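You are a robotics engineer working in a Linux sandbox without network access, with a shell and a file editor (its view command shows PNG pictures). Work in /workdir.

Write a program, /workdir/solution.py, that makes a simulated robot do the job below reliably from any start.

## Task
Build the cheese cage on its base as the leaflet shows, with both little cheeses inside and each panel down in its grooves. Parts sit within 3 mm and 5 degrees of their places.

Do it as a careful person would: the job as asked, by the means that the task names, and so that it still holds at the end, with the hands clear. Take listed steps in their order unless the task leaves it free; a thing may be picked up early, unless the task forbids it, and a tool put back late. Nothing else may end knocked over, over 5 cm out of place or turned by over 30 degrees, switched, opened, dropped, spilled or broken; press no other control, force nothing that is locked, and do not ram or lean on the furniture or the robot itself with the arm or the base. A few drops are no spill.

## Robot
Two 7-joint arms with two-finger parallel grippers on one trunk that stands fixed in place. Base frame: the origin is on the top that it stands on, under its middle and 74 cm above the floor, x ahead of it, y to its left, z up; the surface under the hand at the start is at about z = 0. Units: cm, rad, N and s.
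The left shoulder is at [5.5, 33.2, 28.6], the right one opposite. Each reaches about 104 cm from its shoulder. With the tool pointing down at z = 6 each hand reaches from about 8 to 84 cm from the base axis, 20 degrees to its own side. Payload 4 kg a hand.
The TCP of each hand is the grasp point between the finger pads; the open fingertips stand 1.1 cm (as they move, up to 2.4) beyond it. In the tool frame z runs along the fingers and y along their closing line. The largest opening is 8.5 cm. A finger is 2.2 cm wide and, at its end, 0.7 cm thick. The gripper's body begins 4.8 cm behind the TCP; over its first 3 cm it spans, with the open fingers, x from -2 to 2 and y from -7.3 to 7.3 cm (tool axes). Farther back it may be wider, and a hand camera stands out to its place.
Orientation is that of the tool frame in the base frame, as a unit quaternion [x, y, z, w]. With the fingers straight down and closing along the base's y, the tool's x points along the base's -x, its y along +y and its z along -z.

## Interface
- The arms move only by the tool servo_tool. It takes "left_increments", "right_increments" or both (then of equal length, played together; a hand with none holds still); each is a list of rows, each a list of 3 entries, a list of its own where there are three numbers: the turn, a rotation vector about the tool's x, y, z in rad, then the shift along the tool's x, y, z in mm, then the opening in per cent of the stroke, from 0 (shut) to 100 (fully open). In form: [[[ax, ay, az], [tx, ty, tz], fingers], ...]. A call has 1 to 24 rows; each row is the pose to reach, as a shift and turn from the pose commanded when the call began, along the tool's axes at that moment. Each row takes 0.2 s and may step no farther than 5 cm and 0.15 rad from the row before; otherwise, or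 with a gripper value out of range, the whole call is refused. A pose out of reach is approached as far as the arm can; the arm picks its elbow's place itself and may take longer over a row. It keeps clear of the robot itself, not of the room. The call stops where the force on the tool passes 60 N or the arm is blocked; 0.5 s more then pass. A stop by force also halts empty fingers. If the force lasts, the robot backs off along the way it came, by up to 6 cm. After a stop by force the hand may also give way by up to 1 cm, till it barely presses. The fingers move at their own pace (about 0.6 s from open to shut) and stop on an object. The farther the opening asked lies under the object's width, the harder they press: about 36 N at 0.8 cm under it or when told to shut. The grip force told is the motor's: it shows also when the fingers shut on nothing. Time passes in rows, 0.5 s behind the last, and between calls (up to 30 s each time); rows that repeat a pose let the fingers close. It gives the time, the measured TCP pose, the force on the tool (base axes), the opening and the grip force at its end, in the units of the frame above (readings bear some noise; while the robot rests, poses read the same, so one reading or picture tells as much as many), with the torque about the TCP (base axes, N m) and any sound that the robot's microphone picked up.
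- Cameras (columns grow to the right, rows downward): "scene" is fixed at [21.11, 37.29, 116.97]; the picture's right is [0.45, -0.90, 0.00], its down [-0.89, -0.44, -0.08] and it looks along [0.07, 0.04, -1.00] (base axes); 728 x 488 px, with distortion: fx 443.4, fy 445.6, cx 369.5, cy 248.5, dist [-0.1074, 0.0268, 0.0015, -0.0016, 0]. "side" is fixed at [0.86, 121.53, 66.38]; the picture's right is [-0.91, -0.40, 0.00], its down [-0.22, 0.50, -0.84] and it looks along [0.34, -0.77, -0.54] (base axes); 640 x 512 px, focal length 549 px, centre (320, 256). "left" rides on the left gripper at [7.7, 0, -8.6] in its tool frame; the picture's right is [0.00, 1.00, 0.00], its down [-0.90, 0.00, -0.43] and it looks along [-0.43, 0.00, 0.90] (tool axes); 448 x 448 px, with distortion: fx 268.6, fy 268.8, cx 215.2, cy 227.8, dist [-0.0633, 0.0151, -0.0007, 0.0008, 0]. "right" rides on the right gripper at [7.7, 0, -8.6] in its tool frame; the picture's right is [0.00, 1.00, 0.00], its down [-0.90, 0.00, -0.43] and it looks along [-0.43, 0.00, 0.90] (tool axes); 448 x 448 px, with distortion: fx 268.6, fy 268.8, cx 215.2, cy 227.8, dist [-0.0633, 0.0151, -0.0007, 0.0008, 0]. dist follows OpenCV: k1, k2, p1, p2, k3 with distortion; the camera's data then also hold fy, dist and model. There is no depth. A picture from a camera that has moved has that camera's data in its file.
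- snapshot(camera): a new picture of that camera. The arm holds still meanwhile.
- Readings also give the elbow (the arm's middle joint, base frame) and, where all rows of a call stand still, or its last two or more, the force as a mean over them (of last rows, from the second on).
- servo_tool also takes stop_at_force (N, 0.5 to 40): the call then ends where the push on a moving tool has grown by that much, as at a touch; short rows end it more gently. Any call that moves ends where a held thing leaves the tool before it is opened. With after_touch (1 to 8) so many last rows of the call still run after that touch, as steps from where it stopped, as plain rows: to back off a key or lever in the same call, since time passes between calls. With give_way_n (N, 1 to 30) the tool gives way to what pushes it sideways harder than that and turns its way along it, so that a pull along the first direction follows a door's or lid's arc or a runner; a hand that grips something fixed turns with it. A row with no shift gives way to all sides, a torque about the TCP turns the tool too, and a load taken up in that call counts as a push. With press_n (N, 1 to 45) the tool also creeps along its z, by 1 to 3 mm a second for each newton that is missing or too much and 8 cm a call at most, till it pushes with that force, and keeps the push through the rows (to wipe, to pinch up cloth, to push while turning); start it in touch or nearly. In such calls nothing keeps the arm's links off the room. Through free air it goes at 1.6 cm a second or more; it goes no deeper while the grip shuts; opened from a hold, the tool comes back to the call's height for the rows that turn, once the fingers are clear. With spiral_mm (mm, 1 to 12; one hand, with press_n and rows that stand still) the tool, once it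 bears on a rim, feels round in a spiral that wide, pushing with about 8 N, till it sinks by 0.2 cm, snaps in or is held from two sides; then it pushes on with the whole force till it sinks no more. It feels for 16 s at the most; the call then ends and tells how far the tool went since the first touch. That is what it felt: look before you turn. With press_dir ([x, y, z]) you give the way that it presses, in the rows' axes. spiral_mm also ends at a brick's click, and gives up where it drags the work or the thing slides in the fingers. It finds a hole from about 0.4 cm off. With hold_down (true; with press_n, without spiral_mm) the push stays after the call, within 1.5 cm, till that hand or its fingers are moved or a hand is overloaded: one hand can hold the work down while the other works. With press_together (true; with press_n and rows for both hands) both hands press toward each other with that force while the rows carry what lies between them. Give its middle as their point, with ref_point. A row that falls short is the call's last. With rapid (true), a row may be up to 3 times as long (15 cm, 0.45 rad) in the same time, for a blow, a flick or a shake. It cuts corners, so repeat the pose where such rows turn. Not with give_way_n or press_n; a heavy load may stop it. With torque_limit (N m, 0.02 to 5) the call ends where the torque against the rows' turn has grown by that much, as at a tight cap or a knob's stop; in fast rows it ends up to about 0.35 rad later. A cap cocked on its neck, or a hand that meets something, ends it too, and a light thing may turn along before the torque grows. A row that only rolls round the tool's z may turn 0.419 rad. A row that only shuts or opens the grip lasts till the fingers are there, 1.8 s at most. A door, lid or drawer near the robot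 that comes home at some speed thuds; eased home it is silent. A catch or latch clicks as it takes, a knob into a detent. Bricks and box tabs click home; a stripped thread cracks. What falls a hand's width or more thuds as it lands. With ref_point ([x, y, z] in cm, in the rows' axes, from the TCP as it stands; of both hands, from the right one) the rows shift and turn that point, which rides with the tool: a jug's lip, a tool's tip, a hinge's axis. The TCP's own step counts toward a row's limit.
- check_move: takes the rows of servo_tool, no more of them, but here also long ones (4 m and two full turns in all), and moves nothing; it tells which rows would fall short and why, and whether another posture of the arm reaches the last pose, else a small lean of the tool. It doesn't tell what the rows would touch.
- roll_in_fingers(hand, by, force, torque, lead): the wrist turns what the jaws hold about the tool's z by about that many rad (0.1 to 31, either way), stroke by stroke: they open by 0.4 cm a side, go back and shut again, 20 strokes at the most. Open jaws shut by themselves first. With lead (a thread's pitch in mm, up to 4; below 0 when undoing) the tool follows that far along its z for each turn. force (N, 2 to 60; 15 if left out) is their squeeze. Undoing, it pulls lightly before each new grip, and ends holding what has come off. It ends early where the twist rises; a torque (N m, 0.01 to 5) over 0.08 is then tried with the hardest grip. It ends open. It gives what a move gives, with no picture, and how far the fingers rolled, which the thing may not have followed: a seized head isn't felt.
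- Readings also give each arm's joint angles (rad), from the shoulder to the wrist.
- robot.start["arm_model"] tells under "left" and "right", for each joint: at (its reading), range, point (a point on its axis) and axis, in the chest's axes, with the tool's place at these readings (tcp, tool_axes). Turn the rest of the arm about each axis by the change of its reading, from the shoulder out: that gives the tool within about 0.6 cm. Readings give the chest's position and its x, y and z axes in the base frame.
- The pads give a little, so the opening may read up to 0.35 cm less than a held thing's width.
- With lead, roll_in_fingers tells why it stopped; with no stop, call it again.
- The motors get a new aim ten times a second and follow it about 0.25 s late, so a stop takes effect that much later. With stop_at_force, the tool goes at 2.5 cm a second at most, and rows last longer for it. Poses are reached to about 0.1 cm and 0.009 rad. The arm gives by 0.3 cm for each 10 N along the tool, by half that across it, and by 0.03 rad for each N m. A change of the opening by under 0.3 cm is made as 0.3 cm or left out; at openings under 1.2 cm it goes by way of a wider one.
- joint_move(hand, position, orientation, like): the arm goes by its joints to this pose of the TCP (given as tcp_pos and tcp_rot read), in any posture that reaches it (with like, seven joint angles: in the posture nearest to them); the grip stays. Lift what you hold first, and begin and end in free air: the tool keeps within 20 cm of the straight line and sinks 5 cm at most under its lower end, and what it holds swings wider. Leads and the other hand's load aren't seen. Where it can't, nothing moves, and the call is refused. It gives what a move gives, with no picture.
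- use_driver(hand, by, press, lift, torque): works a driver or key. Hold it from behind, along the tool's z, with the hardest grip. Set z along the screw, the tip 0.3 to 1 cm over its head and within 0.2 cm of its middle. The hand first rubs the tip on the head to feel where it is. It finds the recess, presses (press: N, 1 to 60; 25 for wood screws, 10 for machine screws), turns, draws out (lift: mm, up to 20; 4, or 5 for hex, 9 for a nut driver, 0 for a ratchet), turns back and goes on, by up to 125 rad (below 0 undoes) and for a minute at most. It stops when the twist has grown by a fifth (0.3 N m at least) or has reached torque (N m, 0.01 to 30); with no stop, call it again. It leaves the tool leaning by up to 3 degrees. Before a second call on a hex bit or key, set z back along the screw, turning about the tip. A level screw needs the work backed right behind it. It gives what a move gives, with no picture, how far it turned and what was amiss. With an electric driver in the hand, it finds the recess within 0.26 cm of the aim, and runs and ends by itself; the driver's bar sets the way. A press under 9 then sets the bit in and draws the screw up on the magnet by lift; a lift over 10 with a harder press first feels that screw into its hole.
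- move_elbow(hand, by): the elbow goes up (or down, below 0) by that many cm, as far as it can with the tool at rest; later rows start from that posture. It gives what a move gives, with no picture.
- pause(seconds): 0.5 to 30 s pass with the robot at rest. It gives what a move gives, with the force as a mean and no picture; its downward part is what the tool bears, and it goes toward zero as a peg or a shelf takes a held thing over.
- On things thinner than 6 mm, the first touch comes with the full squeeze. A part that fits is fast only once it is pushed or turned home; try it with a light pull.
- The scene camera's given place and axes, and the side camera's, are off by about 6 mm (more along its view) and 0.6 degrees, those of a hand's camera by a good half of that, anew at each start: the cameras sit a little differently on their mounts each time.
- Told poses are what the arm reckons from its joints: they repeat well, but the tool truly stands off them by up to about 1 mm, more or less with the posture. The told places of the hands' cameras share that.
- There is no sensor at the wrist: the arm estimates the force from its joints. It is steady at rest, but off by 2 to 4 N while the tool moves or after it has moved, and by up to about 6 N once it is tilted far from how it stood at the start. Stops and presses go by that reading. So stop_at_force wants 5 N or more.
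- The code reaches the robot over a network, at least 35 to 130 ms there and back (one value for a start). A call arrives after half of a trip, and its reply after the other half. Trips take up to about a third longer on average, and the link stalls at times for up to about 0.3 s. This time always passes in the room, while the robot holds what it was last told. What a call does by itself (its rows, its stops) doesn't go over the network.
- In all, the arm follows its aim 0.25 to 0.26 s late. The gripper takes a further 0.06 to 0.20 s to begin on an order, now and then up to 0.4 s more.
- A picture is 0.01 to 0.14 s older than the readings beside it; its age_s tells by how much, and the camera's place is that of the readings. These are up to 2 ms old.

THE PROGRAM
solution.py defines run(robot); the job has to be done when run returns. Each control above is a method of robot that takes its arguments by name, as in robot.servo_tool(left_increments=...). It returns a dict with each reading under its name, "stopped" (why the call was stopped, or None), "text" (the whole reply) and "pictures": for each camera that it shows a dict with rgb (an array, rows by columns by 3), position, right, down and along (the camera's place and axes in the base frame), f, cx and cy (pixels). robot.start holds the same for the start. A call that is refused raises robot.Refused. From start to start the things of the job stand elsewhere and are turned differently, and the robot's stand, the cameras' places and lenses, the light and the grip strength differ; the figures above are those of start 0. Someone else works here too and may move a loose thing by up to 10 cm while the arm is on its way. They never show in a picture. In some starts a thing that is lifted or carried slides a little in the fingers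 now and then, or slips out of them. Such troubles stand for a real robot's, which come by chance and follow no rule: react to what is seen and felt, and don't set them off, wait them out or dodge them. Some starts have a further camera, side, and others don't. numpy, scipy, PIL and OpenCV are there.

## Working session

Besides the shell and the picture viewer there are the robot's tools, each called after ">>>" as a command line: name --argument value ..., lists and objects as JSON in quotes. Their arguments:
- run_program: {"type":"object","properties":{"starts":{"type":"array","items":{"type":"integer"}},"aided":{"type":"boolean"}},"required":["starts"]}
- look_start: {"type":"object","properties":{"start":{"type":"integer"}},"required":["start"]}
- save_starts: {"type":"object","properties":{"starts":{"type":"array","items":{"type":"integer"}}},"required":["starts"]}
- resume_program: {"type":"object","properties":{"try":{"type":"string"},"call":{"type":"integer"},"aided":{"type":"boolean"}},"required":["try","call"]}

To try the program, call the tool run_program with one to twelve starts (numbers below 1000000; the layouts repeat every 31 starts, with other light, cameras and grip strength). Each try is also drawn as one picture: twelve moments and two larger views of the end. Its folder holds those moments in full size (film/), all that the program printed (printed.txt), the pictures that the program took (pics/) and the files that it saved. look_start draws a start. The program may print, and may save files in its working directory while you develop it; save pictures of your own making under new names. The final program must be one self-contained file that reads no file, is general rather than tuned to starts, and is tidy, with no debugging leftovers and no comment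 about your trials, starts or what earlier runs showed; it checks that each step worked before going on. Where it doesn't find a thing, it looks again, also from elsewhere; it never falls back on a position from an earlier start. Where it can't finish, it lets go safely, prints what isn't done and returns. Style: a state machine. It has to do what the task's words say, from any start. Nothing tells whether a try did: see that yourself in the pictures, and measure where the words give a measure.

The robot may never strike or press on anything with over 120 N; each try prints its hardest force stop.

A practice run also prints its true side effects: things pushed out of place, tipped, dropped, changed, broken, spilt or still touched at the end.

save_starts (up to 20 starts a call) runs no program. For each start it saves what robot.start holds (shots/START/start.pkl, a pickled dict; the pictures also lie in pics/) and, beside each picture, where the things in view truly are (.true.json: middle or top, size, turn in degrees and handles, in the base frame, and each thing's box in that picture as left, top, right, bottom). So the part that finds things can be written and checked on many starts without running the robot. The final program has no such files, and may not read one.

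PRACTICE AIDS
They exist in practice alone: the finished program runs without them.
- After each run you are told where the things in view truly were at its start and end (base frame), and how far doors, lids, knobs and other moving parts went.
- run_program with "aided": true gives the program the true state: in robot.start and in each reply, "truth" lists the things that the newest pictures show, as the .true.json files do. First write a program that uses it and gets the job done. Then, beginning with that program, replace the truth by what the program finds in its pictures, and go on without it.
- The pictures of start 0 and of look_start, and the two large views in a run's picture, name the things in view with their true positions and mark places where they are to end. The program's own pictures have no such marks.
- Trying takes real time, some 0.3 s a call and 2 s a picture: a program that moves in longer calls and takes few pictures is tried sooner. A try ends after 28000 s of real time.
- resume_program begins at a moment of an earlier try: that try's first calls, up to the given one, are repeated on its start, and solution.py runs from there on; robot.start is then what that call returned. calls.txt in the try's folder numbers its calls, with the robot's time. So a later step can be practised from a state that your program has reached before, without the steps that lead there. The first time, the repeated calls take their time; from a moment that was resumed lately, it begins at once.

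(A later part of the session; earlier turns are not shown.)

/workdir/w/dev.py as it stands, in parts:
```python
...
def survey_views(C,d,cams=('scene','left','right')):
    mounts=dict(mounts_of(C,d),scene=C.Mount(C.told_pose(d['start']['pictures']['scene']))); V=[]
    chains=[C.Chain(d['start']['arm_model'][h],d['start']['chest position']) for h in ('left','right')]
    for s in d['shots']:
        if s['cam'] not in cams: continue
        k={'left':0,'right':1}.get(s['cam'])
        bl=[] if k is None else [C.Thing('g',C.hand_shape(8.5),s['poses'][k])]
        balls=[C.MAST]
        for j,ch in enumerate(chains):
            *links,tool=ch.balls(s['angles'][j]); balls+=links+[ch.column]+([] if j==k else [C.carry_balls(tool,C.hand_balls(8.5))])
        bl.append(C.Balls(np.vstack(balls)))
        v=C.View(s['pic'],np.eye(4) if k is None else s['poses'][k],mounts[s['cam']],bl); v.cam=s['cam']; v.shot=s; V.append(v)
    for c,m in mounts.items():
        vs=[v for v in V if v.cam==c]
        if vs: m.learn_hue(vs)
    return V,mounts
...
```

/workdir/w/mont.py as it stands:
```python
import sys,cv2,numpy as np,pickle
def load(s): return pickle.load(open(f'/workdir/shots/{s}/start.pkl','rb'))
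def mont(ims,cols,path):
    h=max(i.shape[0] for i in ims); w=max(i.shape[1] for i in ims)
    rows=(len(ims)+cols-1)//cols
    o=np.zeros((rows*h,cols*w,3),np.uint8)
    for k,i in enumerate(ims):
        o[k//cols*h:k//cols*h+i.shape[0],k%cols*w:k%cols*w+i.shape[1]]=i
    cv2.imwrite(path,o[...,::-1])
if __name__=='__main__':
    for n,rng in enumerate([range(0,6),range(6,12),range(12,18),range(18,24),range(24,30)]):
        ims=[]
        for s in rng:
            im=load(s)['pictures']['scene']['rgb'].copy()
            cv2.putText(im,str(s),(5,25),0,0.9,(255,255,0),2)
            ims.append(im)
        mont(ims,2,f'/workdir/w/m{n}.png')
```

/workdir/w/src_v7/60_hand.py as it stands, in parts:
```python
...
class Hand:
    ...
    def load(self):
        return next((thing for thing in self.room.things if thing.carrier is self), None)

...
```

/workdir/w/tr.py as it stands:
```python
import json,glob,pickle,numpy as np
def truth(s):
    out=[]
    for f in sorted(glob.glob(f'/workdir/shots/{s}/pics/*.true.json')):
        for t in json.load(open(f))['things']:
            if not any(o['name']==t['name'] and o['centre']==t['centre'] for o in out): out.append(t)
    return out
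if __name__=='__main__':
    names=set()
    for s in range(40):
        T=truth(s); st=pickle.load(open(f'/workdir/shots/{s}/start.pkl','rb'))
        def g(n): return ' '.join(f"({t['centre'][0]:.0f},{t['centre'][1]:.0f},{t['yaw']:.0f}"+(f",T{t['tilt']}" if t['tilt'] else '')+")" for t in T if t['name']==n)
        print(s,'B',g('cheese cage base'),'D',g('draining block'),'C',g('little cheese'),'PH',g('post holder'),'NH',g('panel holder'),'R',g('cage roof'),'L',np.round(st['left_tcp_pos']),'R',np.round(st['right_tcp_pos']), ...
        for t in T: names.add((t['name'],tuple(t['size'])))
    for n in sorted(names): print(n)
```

>>> run_program --starts '[310,311,312,313,314,315,316,317,318,319]'

```text
start 310: the program ran to its end; ended at 707 s after 404 calls; force stops 0; side effects: none; picture: runs/050_start310/film.png
truly, at the start (base frame, cm): cheese cage base middle [27.1, 42.6, 1.6], turned -176.0 degrees; grooved post middle [18.4, 73.5, 6.6], turned -84.0 degrees; grooved post middle [19.1, 67.6, 6.6], turned -84.0 degrees; grooved post middle [19.7, 61.6, 6.6], turned -84.0 degrees; grooved post middle [20.3, 55.6, 6.6], turned -84.0 degrees; draining block middle [33.0, 74.7, 0.9], turned 108.0 degrees; little cheese middle [44.1, 19.7, 1.1], turned 76.0 degrees; little cheese middle [16.6, 2.1, 1.5], turned -36.0 degrees; long gauze panel middle [25.1, 13.0, 5.6], turned -15.0 degrees; long gauze panel middle [26.3, 17.3, 5.6], turned -15.0 degrees; short gauze panel middle [27.4, 21.5, 5.6], turned -15.0 degrees; short gauze panel middle [28.6, 25.7, 5.6], turned -15.0 degrees; cage roof middle [53.9, 68.3, 2.7], turned -104.0 degrees; post holder middle [19.4, 64.6, 1.2], turned -84.0 degrees; oak stave middle [31.3, -19.3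, 5.2], turned -90.0 degrees; oak stave middle [26.5, -19.3, 5.2], turned -90.0 degrees
truly, at the end (base frame, cm): cheese cage base middle [27.1, 42.6, 1.6], turned -176.0 degrees; grooved post middle [20.0, 36.6, 6.8], turned 4.0 degrees; grooved post middle [34.1, 48.5, 6.8], turned -176.0 degrees; grooved post middle [34.9, 37.6, 6.8], turned 94.0 degrees; grooved post middle [19.2, 47.5, 6.8], turned -86.0 degrees; draining block middle [27.1, 42.5, 3.5], turned 4.0 degrees; little cheese middle [29.9, 42.7, 4.9], turned 65.0 degrees; long gauze panel middle [26.6, 48.0, 7.6], turned 4.0 degrees; long gauze panel middle [27.4, 37.1, 7.6], turned 4.0 degrees; short gauze panel middle [19.7, 42.0, 7.6], turned 94.0 degrees; short gauze panel middle [34.5, 43.1, 7.6], turned 94.0 degrees; cage roof middle [27.0, 42.6, 14.2], turned -176.0 degrees
The cheese cage is built.

start 311: the program ran to its end; ended at 791 s after 434 calls; force stops 0; side effects: none; picture: runs/050_start311/film.png
truly, at the start (base frame, cm): cheese cage base middle [43.7, -20.8, 1.6], turned 105.0 degrees; grooved post middle [7.6, -19.4, 6.6], turned 19.0 degrees; grooved post middle [13.2, -17.4, 6.6], turned 19.0 degrees; grooved post middle [18.9, -15.5, 6.6], turned 19.0 degrees; grooved post middle [24.6, -13.5, 6.6], turned 19.0 degrees; draining block middle [26.1, -3.3, 0.9], turned -171.0 degrees; little cheese middle [58.6, 2.3, 1.1], turned -99.0 degrees; little cheese middle [77.1, -31.2, 1.1], turned 145.0 degrees; long gauze panel middle [72.2, -12.7, 5.6], turned 88.0 degrees; long gauze panel middle [67.8, -12.5, 5.6], turned 88.0 degrees; short gauze panel middle [63.4, -12.4, 5.6], turned 88.0 degrees; short gauze panel middle [59.0,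 -12.2, 5.6], turned 88.0 degrees; cage roof middle [24.3, 18.0, 2.7], turned -6.0 degrees; leaflet middle [59.6, 22.5, 13.3], turned -5.0 degrees; panel holder middle [65.6, -12.4, 1.1], turned 88.0 degrees; post holder middle [16.1, -16.5, 1.2], turned 19.0 degrees
truly, at the end (base frame, cm): cheese cage base middle [43.7, -20.8, 1.6], turned 105.0 degrees; grooved post middle [47.0, -12.1, 6.8], turned -165.0 degrees; grooved post middle [50.9, -26.6, 6.8], turned 105.0 degrees; grooved post middle [36.4, -15.0, 6.8], turned -75.0 degrees; grooved post middle [40.4, -29.5, 6.8], turned 15.0 degrees; draining block middle [43.7, -20.7, 3.5], turned 105.0 degrees; little cheese middle [44.5, -23.5, 4.9], turned -100.0 degrees; little cheese middle [42.9, -18.0, 4.9], turned -155.0 degrees; long gauze panel middle [38.4, -22.3, 7.6], turned 105.0 degrees; long gauze panel middle [48.9, -19.3, 7.6], turned 105.0 degrees; short gauze panel middle [41.8, -13.6, 7.6], turned 16.0 degrees; short gauze panel middle [45.7, -28.0, 7.6], turned 15.0 degrees; cage roof middle [43.7, -20.8, 14.2], turned -75.0 degrees; leaflet middle [15.0, 58.1, 13.3], turned 180.0 degrees
The cheese cage is built.

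start 312: the program ran to its end; ended at 784 s after 437 calls; force stops 0; side effects: none; picture: runs/050_start312/film.png
truly, at the start (base frame, cm): cheese cage base middle [44.3, -5.0, 1.6], turned -102.0 degrees; grooved post middle [11.2, -12.4, 6.6], turned -19.0 degrees; grooved post middle [16.9, -14.3, 6.6], turned -19.0 degrees; grooved post middle [22.6, -16.2, 6.6], turned -19.0 degrees; grooved post middle [28.3, -18.1, 6.6], turned -19.0 degrees; draining block middle [17.7, -1.7, 0.9], turned 14.0 degrees; little cheese middle [61.5, 8.1, 1.1], turned -14.0 degrees; little cheese middle [76.5, -20.2, 1.1], turned -14.0 degrees; long gauze panel middle [72.9, -5.7, 5.6], turned 95.0 degrees; long gauze panel middle [68.5, -6.1, 5.6], turned 95.0 degrees; short gauze panel middle [64.2, -6.5, 5.6], turned 95.0 degrees; short gauze panel middle [59.8, -6.9, 5.6], turned 95.0 degrees; cage roof middle [15.8, 13.2, 2.7], turned 1.0 degrees; leaflet middle [54.6, 25.6, 13.3], turned -9.0 degrees; panel holder middle [66.3, -6.3, 1.1], turned 95.0 degrees; post holder middle [19.7, -15.2, 1.2], turned -19.0 degrees
truly, at the end (base frame, cm): cheese cage base middle [44.3, -5.0, 1.6], turned -102.0 degrees; grooved post middle [51.1, 1.2, 6.8], turned 168.0 degrees; grooved post middle [48.1, -13.5, 6.8], turned 78.0 degrees; grooved post middle [40.4, 3.4, 6.8], turned -102.0 degrees; grooved post middle [37.4, -11.2, 6.8], turned -12.0 degrees; draining block middle [44.2, -5.0, 3.5], turned 78.0 degrees; little cheese middle [43.6, -8.0, 4.9], turned -56.0 degrees; little cheese middle [44.8, -2.2, 4.9], turned 34.0 degrees; long gauze panel middle [38.9, -3.9, 7.6], turned 78.0 degrees; long gauze panel middle [49.6, -6.1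, 7.6], turned 78.0 degrees; short gauze panel middle [42.7, -12.3, 7.6], turned 168.0 degrees; short gauze panel middle [45.8, 2.2, 7.6], turned 168.0 degrees; cage roof middle [44.2, -5.0, 14.2], turned 77.0 degrees; leaflet middle [15.0, 58.1, 13.3], turned 180.0 degrees
The cheese cage is built.

start 313: the program ran to its end; ended at 796 s after 441 calls; force stops 0; side effects: none; picture: runs/050_start313/film.png
truly, at the start (base frame, cm): cheese cage base middle [29.4, 40.3, 1.6], turned -97.0 degrees; grooved post middle [9.5, 65.4, 6.6], turned -86.0 degrees; grooved post middle [10.0, 59.4, 6.6], turned -86.0 degrees; grooved post middle [10.4, 53.4, 6.6], turned -86.0 degrees; grooved post middle [10.9, 47.5, 6.6], turned -86.0 degrees; draining block middle [32.0, 73.9, 0.9], turned -93.0 degrees; little cheese middle [41.1, 19.7, 1.1], turned -111.0 degrees; little cheese middle [10.4, 19.3, 1.1], turned 102.0 degrees; long gauze panel middle [27.5, 12.4, 5.6], turned 0.0 degrees; long gauze panel middle [27.5, 16.8, 5.6], turned 0.0 degrees; short gauze panel middle [27.5, 21.2, 5.6], turned 0.0 degrees; short gauze panel middle [27.5, 25.6, 5.6], turned 0.0 degrees; cage roof middle [50.9, 67.8, 2.7], turned -98.0 degrees; panel holder middle [27.5, 19.0, 1.1], turned 0.0 degrees; leaflet middle [61.9, 32.3, 13.3], turned -80.0 degrees; small beech board middle [24.0, 1.0, 0.4], turned -90.0 degrees
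truly, at the end (base frame, cm): cheese cage base middle [29.4, 40.3, 1.6], turned -97.0 degrees; grooved post middle [35.7, 47.1, 6.8], turned 173.0 degrees; grooved post middle [33.9, 32.3, 6.8], turned 83.0 degrees; grooved post middle [24.8, 48.3, 6.8], turned -97.0 degrees; grooved post middle [23.1, 33.5, 6.8], turned -7.0 degrees; draining block middle [29.4, 40.3, 3.5], turned -97.0 degrees; little cheese middle [29.6, 43.1, 4.9], turned -118.0 degrees; long gauze panel middle [24.0, 40.9, 7.6], turned 83.0 degrees; long gauze panel middle [34.7, 39.6, 7.6], turned 83.0 degrees; short gauze panel middle [30.2, 47.7, 7.6], turned -6.0 degrees; short gauze panel middle [28.5, 32.9, 7.6], turned -7.0 degrees; cage roof middle [29.2, 40.3, 14.2], turned -97.0 degrees; post holder middle [10.2, 56.4, 1.2], turned -86.0 degrees
The cheese cage is built.

start 314: the program ran to its end; ended at 916 s after 503 calls; force stops 0; side effects: none; picture: runs/050_start314/film.png
truly, at the start (base frame, cm): cheese cage base middle [43.4, -2.9, 1.6], turned 109.0 degrees; grooved post middle [11.2, -14.1, 6.6], turned -27.0 degrees; grooved post middle [16.5, -16.8, 6.6], turned -27.0 degrees; grooved post middle [21.9, -19.6, 6.6], turned -27.0 degrees; grooved post middle [27.2, -22.4, 6.6], turned -27.0 degrees; draining block middle [16.3, -4.9, 0.9], turned -4.0 degrees; little cheese middle [83.0, -14.1, 1.5], turned -171.0 degrees; little cheese middle [83.3, 4.7, 1.1], turned 0.0 degrees; long gauze panel middle [72.6, -5.2, 5.6], turned 91.0 degrees; long gauze panel middle [68.2, -5.3, 5.6], turned 91.0 degrees; short gauze panel middle [63.8, -5.4, 5.6], turned 91.0 degrees; short gauze panel middle [59.4, -5.5, 5.6], turned 91.0 degrees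; cage roof middle [15.1, 14.8, 2.7], turned 9.0 degrees; leaflet middle [58.4, 24.1, 13.3], turned 8.0 degrees; post holder middle [19.2, -18.2, 1.2], turned -27.0 degrees
truly, at the end (base frame, cm): cheese cage base middle [43.4, -2.9, 1.6], turned 109.0 degrees; grooved post middle [51.1, -8.3, 6.8], turned 109.0 degrees; grooved post middle [46.3, 5.9, 6.8], turned -161.0 degrees; grooved post middle [40.7, -11.8, 6.8], turned 19.0 degrees; grooved post middle [35.9, 2.4, 6.8], turned -72.0 degrees; draining block middle [43.5, -2.9, 3.5], turned -71.0 degrees; little cheese middle [42.5, -0.2, 4.9], turned -105.0 degrees; little cheese middle [44.4, -5.7, 4.9], turned 4.0 degrees; long gauze panel middle [38.2, -4.7, 7.6], turned 109.0 degrees; long gauze panel middle [48.6, -1.2, 7.6], turned 109.0 degrees; short gauze panel middle [41.1, 4.1, 7.6], turned -161.0 degrees; short gauze panel middle [45.9, -10.0, 7.6], turned 19.0 degrees; cage roof middle [43.5, -3.0, 14.2], turned -71.0 degrees; leaflet middle [15.0, 58.1, 13.3], turned 180.0 degrees
lift: the roof has left the fingers
The cheese cage is built.

start 315: the program ran to its end; ended at 945 s after 542 calls; force stops 0; side effects: none; picture: runs/050_start315/film.png
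truly, at the start (base frame, cm): cheese cage base middle [34.9, 1.2, 1.6], turned -180.0 degrees; grooved post middle [16.2, -13.6, 6.6], turned -30.0 degrees; grooved post middle [21.4, -16.6, 6.6], turned -30.0 degrees; grooved post middle [26.6, -19.6, 6.6], turned -30.0 degrees; grooved post middle [31.8, -22.6, 6.6], turned -30.0 degrees; draining block middle [44.0, -19.0, 0.9], turned -177.0 degrees; little cheese middle [70.2, -0.4, 1.1], turned 93.0 degrees; little cheese middle [93.2, 0.0, 1.5], turned -60.0 degrees; long gauze panel middle [69.2, -23.5, 5.6], turned 60.0 degrees; long gauze panel middle [65.4, -21.3, 5.6], turned 60.0 degrees; short gauze panel middle [61.5, -19.1, 5.6], turned 60.0 degrees; short gauze panel middle [57.7, -16.9, 5.6], turned 60.0 degrees; cage roof middle [11.2, 17.6, 2.7], turned -4.0 degrees; panel holder middle [63.5, -20.2, 1.1], turned 60.0 degrees; leaflet middle [54.7, 22.9, 13.3], turned -2.0 degrees; post holder middle [24.0, -18.1, 1.2], turned -30.0 degrees
truly, at the end (base frame, cm): cheese cage base middle [34.9, 1.2, 1.6], turned -180.0 degrees; grooved post middle [42.4, 6.7, 6.8], turned -180.0 degrees; grooved post middle [27.4, 6.6, 6.8], turned -90.0 degrees; grooved post middle [42.4, -4.2, 6.8], turned 90.0 degrees; grooved post middle [27.5, -4.3, 6.8], turned 0.0 degrees; draining block middle [34.8, 1.1, 3.5], turned -180.0 degrees; little cheese middle [37.8, 1.2, 4.9], turned 139.0 degrees; little cheese middle [32.0, 1.1, 4.9], turned -123.0 degrees; long gauze panel middle [34.9, 6.6, 7.6], turned -180.0 degrees; long gauze panel middle [34.9, -4.2, 7.6], turned -180.0 degrees; short gauze panel middle [27.5, 1.2, 7.6], turned 90.0 degrees; short gauze panel middle [42.3, 1.3, 7.6], turned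 90.0 degrees; cage roof middle [34.9, 1.2, 14.2], turned 0.0 degrees; leaflet middle [15.0, 58.1, 13.3], turned 180.0 degrees
lift: the cheese has left the fingers
The cheese cage is built.

start 316: the program ran to its end; ended at 886 s after 503 calls; force stops 0; side effects: none; picture: runs/050_start316/film.png
truly, at the start (base frame, cm): cheese cage base middle [29.6, 30.1, 1.6], turned -171.0 degrees; grooved post middle [24.4, 61.7, 6.6], turned -90.0 degrees; grooved post middle [24.4, 55.7, 6.6], turned -90.0 degrees; grooved post middle [24.4, 49.7, 6.6], turned -90.0 degrees; grooved post middle [24.3, 43.7, 6.6], turned -90.0 degrees; draining block middle [34.1, 59.7, 0.9], turned -86.0 degrees; little cheese middle [13.4, 9.2, 1.1], turned -44.0 degrees; little cheese middle [26.5, -17.5, 1.5], turned 24.0 degrees; long gauze panel middle [28.4, 2.4, 5.6], turned 0.0 degrees; long gauze panel middle [28.4, 6.8, 5.6], turned 0.0 degrees; short gauze panel middle [28.5, 11.2, 5.6], turned 0.0 degrees; short gauze panel middle [28.5, 15.6, 5.6], turned 0.0 degrees; cage roof middle [55.9, 56.6, 2.7], turned -77.0 degrees; panel holder middle [28.5, 9.0, 1.1], turned 0.0 degrees; small beech board middle [29.0, -8.4, 0.4], turned -75.0 degrees; post holder middle [24.4, 52.7, 1.2], turned -90.0 degrees
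truly, at the end (base frame, cm): cheese cage base middle [29.6, 30.1, 1.6], turned -171.0 degrees; grooved post middle [23.0, 23.6, 6.8], turned 8.0 degrees; grooved post middle [36.1, 36.7, 6.8], turned -171.0 degrees; grooved post middle [37.8, 25.9, 6.8], turned 99.0 degrees; grooved post middle [21.3, 34.4, 6.8], turned -81.0 degrees; draining block middle [29.6, 30.1, 3.5], turned 9.0 degrees; little cheese middle [32.4, 30.6, 4.9], turned 39.0 degrees; little cheese middle [26.7, 29.7, 4.9], turned -149.0 degrees; long gauze panel middle [28.7, 35.5, 7.6], turned -171.0 degrees; long gauze panel middle [30.4, 24.7, 7.6], turned 9.0 degrees; short gauze panel middle [36.9, 31.4, 7.6], turned 99.0 degrees; short gauze panel middle [22.2, 29.0, 7.6], turned 99.0 degrees; cage roof middle [29.5, 30.1, 14.2], turned -171.0 degrees
inspect: the cheese is not where it was
The cheese cage is built.

start 317: the program ran to its end; ended at 914 s after 507 calls; force stops 0; side effects: none; picture: runs/050_start317/film.png
truly, at the start (base frame, cm): cheese cage base middle [41.5, 4.0, 1.6], turned -23.0 degrees; grooved post middle [16.0, -13.6, 6.6], turned 3.0 degrees; grooved post middle [22.0, -13.3, 6.6], turned 3.0 degrees; grooved post middle [28.0, -13.0, 6.6], turned 3.0 degrees; grooved post middle [34.0, -12.7, 6.6], turned 3.0 degrees; draining block middle [14.6, -2.0, 0.9], turned -161.0 degrees; little cheese middle [70.4, -25.7, 1.1], turned 69.0 degrees; little cheese middle [92.4, -0.2, 1.6], turned 52.0 degrees; long gauze panel middle [73.6, -4.1, 5.6], turned 88.0 degrees; long gauze panel middle [69.2, -3.9, 5.6], turned 88.0 degrees; short gauze panel middle [64.8, -3.8, 5.6], turned 88.0 degrees; short gauze panel middle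 [60.4, -3.6, 5.6], turned 88.0 degrees; cage roof middle [15.6, 15.9, 2.7], turned 24.0 degrees; leaflet middle [58.0, 27.3, 13.3], turned 1.0 degrees; post holder middle [25.0, -13.1, 1.2], turned 3.0 degrees; panel holder middle [67.0, -3.9, 1.1], turned 88.0 degrees
truly, at the end (base frame, cm): cheese cage base middle [41.5, 4.0, 1.6], turned -23.0 degrees; grooved post middle [50.5, 6.1, 6.8], turned 157.0 degrees; grooved post middle [46.2, -4.0, 6.8], turned 67.0 degrees; grooved post middle [36.8, 12.0, 6.8], turned -113.0 degrees; grooved post middle [32.5, 1.9, 6.8], turned -24.0 degrees; draining block middle [41.5, 4.0, 3.5], turned 157.0 degrees; little cheese middle [44.2, 2.9, 4.9], turned -14.0 degrees; little cheese middle [38.9, 5.1, 4.9], turned 75.0 degrees; long gauze panel middle [43.6, 9.0, 7.6], turned 157.0 degrees; long gauze panel middle [39.4, -1.0, 7.6], turned 157.0 degrees; short gauze panel middle [34.7, 6.9, 7.6], turned 67.0 degrees; short gauze panel middle [48.3, 1.1, 7.6], turned 67.0 degrees; cage roof middle [41.5, 4.0, 14.2], turned -23.0 degrees; leaflet middle [15.0, 58.1, 13.3], turned 180.0 degrees
lift: the draining block has left the fingers
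The cheese cage is built.

start 318: the program ran to its end; ended at 752 s after 397 calls; force stops 0; side effects: none; picture: runs/050_start318/film.png
truly, at the start (base frame, cm): cheese cage base middle [30.3, 45.1, 1.6], turned -85.0 degrees; grooved post middle [3.8, 76.3, 6.6], turned -69.0 degrees; grooved post middle [6.0, 70.7, 6.6], turned -69.0 degrees; grooved post middle [8.2, 65.1, 6.6], turned -69.0 degrees; grooved post middle [10.4, 59.5, 6.6], turned -69.0 degrees; draining block middle [29.2, 73.9, 0.9], turned -85.0 degrees; little cheese middle [38.1, 28.5, 1.1], turned 16.0 degrees; little cheese middle [24.6, -4.6, 1.1], turned 137.0 degrees; long gauze panel middle [24.0, 16.8, 5.6], turned -3.0 degrees; long gauze panel middle [24.2, 21.2, 5.6], turned -3.0 degrees; short gauze panel middle [24.5, 25.6, 5.6], turned -3.0 degrees; short gauze panel middle [24.7, 29.9, 5.6], turned -3.0 degrees; cage roof middle [53.7, 71.2, 2.7], turned -156.0 degrees; oak stave middle [26.3, -14.3, 5.2], turned -90.0 degrees; leaflet middle [54.7, 31.2, 13.3], turned -89.0 degrees; oak stave middle [21.5, -14.3, 5.2], turned -90.0 degrees
truly, at the end (base frame, cm): cheese cage base middle [30.3, 45.1, 1.6], turned -85.0 degrees; grooved post middle [25.5, 37.2, 6.8], turned 5.0 degrees; grooved post middle [36.4, 38.1, 6.8], turned 95.0 degrees; grooved post middle [35.1, 53.0, 6.8], turned -175.0 degrees; grooved post middle [24.2, 52.0, 6.8], turned -85.0 degrees; draining block middle [30.2, 45.1, 3.5], turned -85.0 degrees; little cheese middle [30.0, 47.9, 4.9], turned -39.0 degrees; little cheese middle [30.6, 42.3, 4.9], turned -158.0 degrees; long gauze panel middle [24.9, 44.6, 7.6], turned 95.0 degrees; long gauze panel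 middle [35.8, 45.5, 7.6], turned 95.0 degrees; short gauze panel middle [30.9, 37.7, 7.6], turned 5.0 degrees; short gauze panel middle [29.6, 52.5, 7.6], turned 5.0 degrees; cage roof middle [30.3, 45.2, 14.2], turned -85.0 degrees; post holder middle [7.1, 67.9, 1.2], turned -69.0 degrees
The cheese cage is built.

start 319: the program ran to its end; ended at 736 s after 419 calls; force stops 0; side effects: none; picture: runs/050_start319/film.png
truly, at the start (base frame, cm): cheese cage base middle [27.2, 46.3, 1.6], turned -87.0 degrees; grooved post middle [12.0, 72.2, 6.6], turned -93.0 degrees; grooved post middle [11.7, 66.2, 6.6], turned -93.0 degrees; grooved post middle [11.4, 60.2, 6.6], turned -93.0 degrees; grooved post middle [11.1, 54.2, 6.6], turned -93.0 degrees; draining block middle [26.8, 68.4, 0.9], turned 71.0 degrees; little cheese middle [39.2, 13.1, 1.1], turned -169.0 degrees; little cheese middle [29.1, 5.5, 1.1], turned 129.0 degrees; long gauze panel middle [21.8, 17.3, 5.6], turned -1.0 degrees; long gauze panel middle [21.8, 21.7, 5.6], turned -1.0 degrees; short gauze panel middle [21.9, 26.1, 5.6], turned -1.0 degrees; short gauze panel middle [21.9, 30.5, 5.6], turned -1.0 degrees; cage roof middle [55.0, 77.1, 2.7], turned -79.0 degrees; oak stave middle [26.3, -14.3, 5.2], turned -90.0 degrees; post holder middle [11.6, 63.2, 1.2], turned -93.0 degrees; oak stave middle [21.5, -14.3, 5.2], turned -90.0 degrees
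truly, at the end (base frame, cm): cheese cage base middle [27.2, 46.3, 1.6], turned -87.0 degrees; grooved post middle [33.1, 39.1, 6.8], turned 93.0 degrees; grooved post middle [32.3, 54.0, 6.8], turned -177.0 degrees; grooved post middle [22.2, 38.5, 6.8], turned 3.0 degrees; grooved post middle [21.4, 53.4, 6.8], turned -87.0 degrees; little cheese middle [27.2, 49.1, 4.9], turned -31.0 degrees; little cheese middle [27.5, 43.4, 4.9], turned 177.0 degrees; long gauze panel middle [32.7, 46.5, 7.6], turned 93.0 degrees; long gauze panel middle [21.9, 45.9, 7.6], turned 93.0 degrees; short gauze panel middle [26.8, 53.7, 7.6], turned 3.0 degrees; short gauze panel middle [27.7, 38.8, 7.6], turned 3.0 degrees; cage roof middle [27.2, 46.3, 14.2], turned -87.0 degrees; post holder middle [11.6, 63.2, 1.2], turned -93.0 degrees
The cheese cage is built.
```

```bash
cd /workdir/w; cat > inside.py <<'EOF'
"""the last picture that looks down into the cage before the roof goes on"""
from dev import *
run=sys.argv[1]; ims=[]
for a in sys.argv[2:]:
    s,x,y=a.split(','); c=np.array([float(x),float(y),5.]); best=[]
    fs=sorted(glob.glob(f'../runs/{run}_start{s}/pics/*.json'))
    for f in fs[-22:]:
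        if 'scene' in f or 'side' in f: continue
        j=json.load(open(f)); r=c-j['position']; z=r@j['along']
        u,v=j['cx']+j['f']*(r@j['right'])/z,j['cy']+j['f']*(r@j['down'])/z
        if z>0 and 100<u<350 and 90<v<300: best.append((-r[2]/np.linalg.norm(r),f,u,v))
    best.sort(reverse=True)
    for _,f,u,v in best[:2]:
        im=cv2.getRectSubPix(cv2.imread(f[:-4]+'png')[...,::-1].copy(),(230,230),(u,v)); im=cv2.resize(im,(345,345),interpolation=cv2.INTER_CUBIC); cv2.putText(im,s+' '+os.path.basename(f)[:3]+'/'+os.path.basename(fs[-1])[:3],(4,20),0,.6,(255,255,0),2); ims.append(im)
mont(ims[::2]+ims[1::2],len(sys.argv)-2,'a.png')
EOF
python3 inside.py 050 310,27.1,42.6 313,29.4,40.3 319,27.2,46.3
```

```text
(no output)
```

View /workdir/w/a.png

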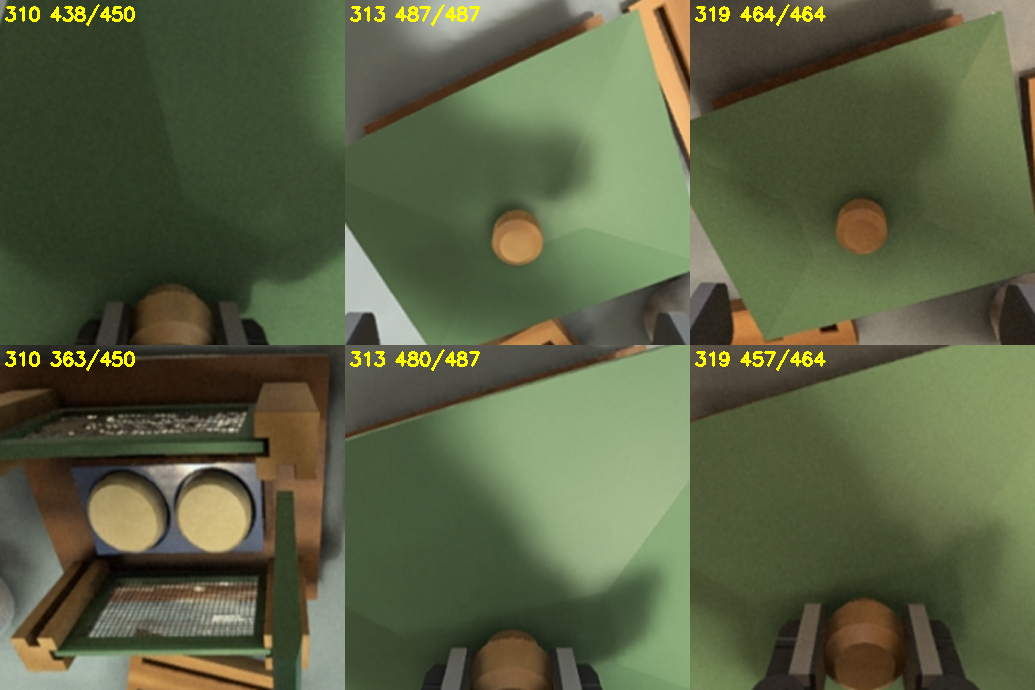

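```bash
cd /workdir/w; sed -i 's/for f in fs\[-22:\]:/for f in fs[-22:-5]:/' inside.py; python3 inside.py 050 310,27.1,42.6 313,29.4,40.3 319,27.2,46.3
```

```text
(no output)
```

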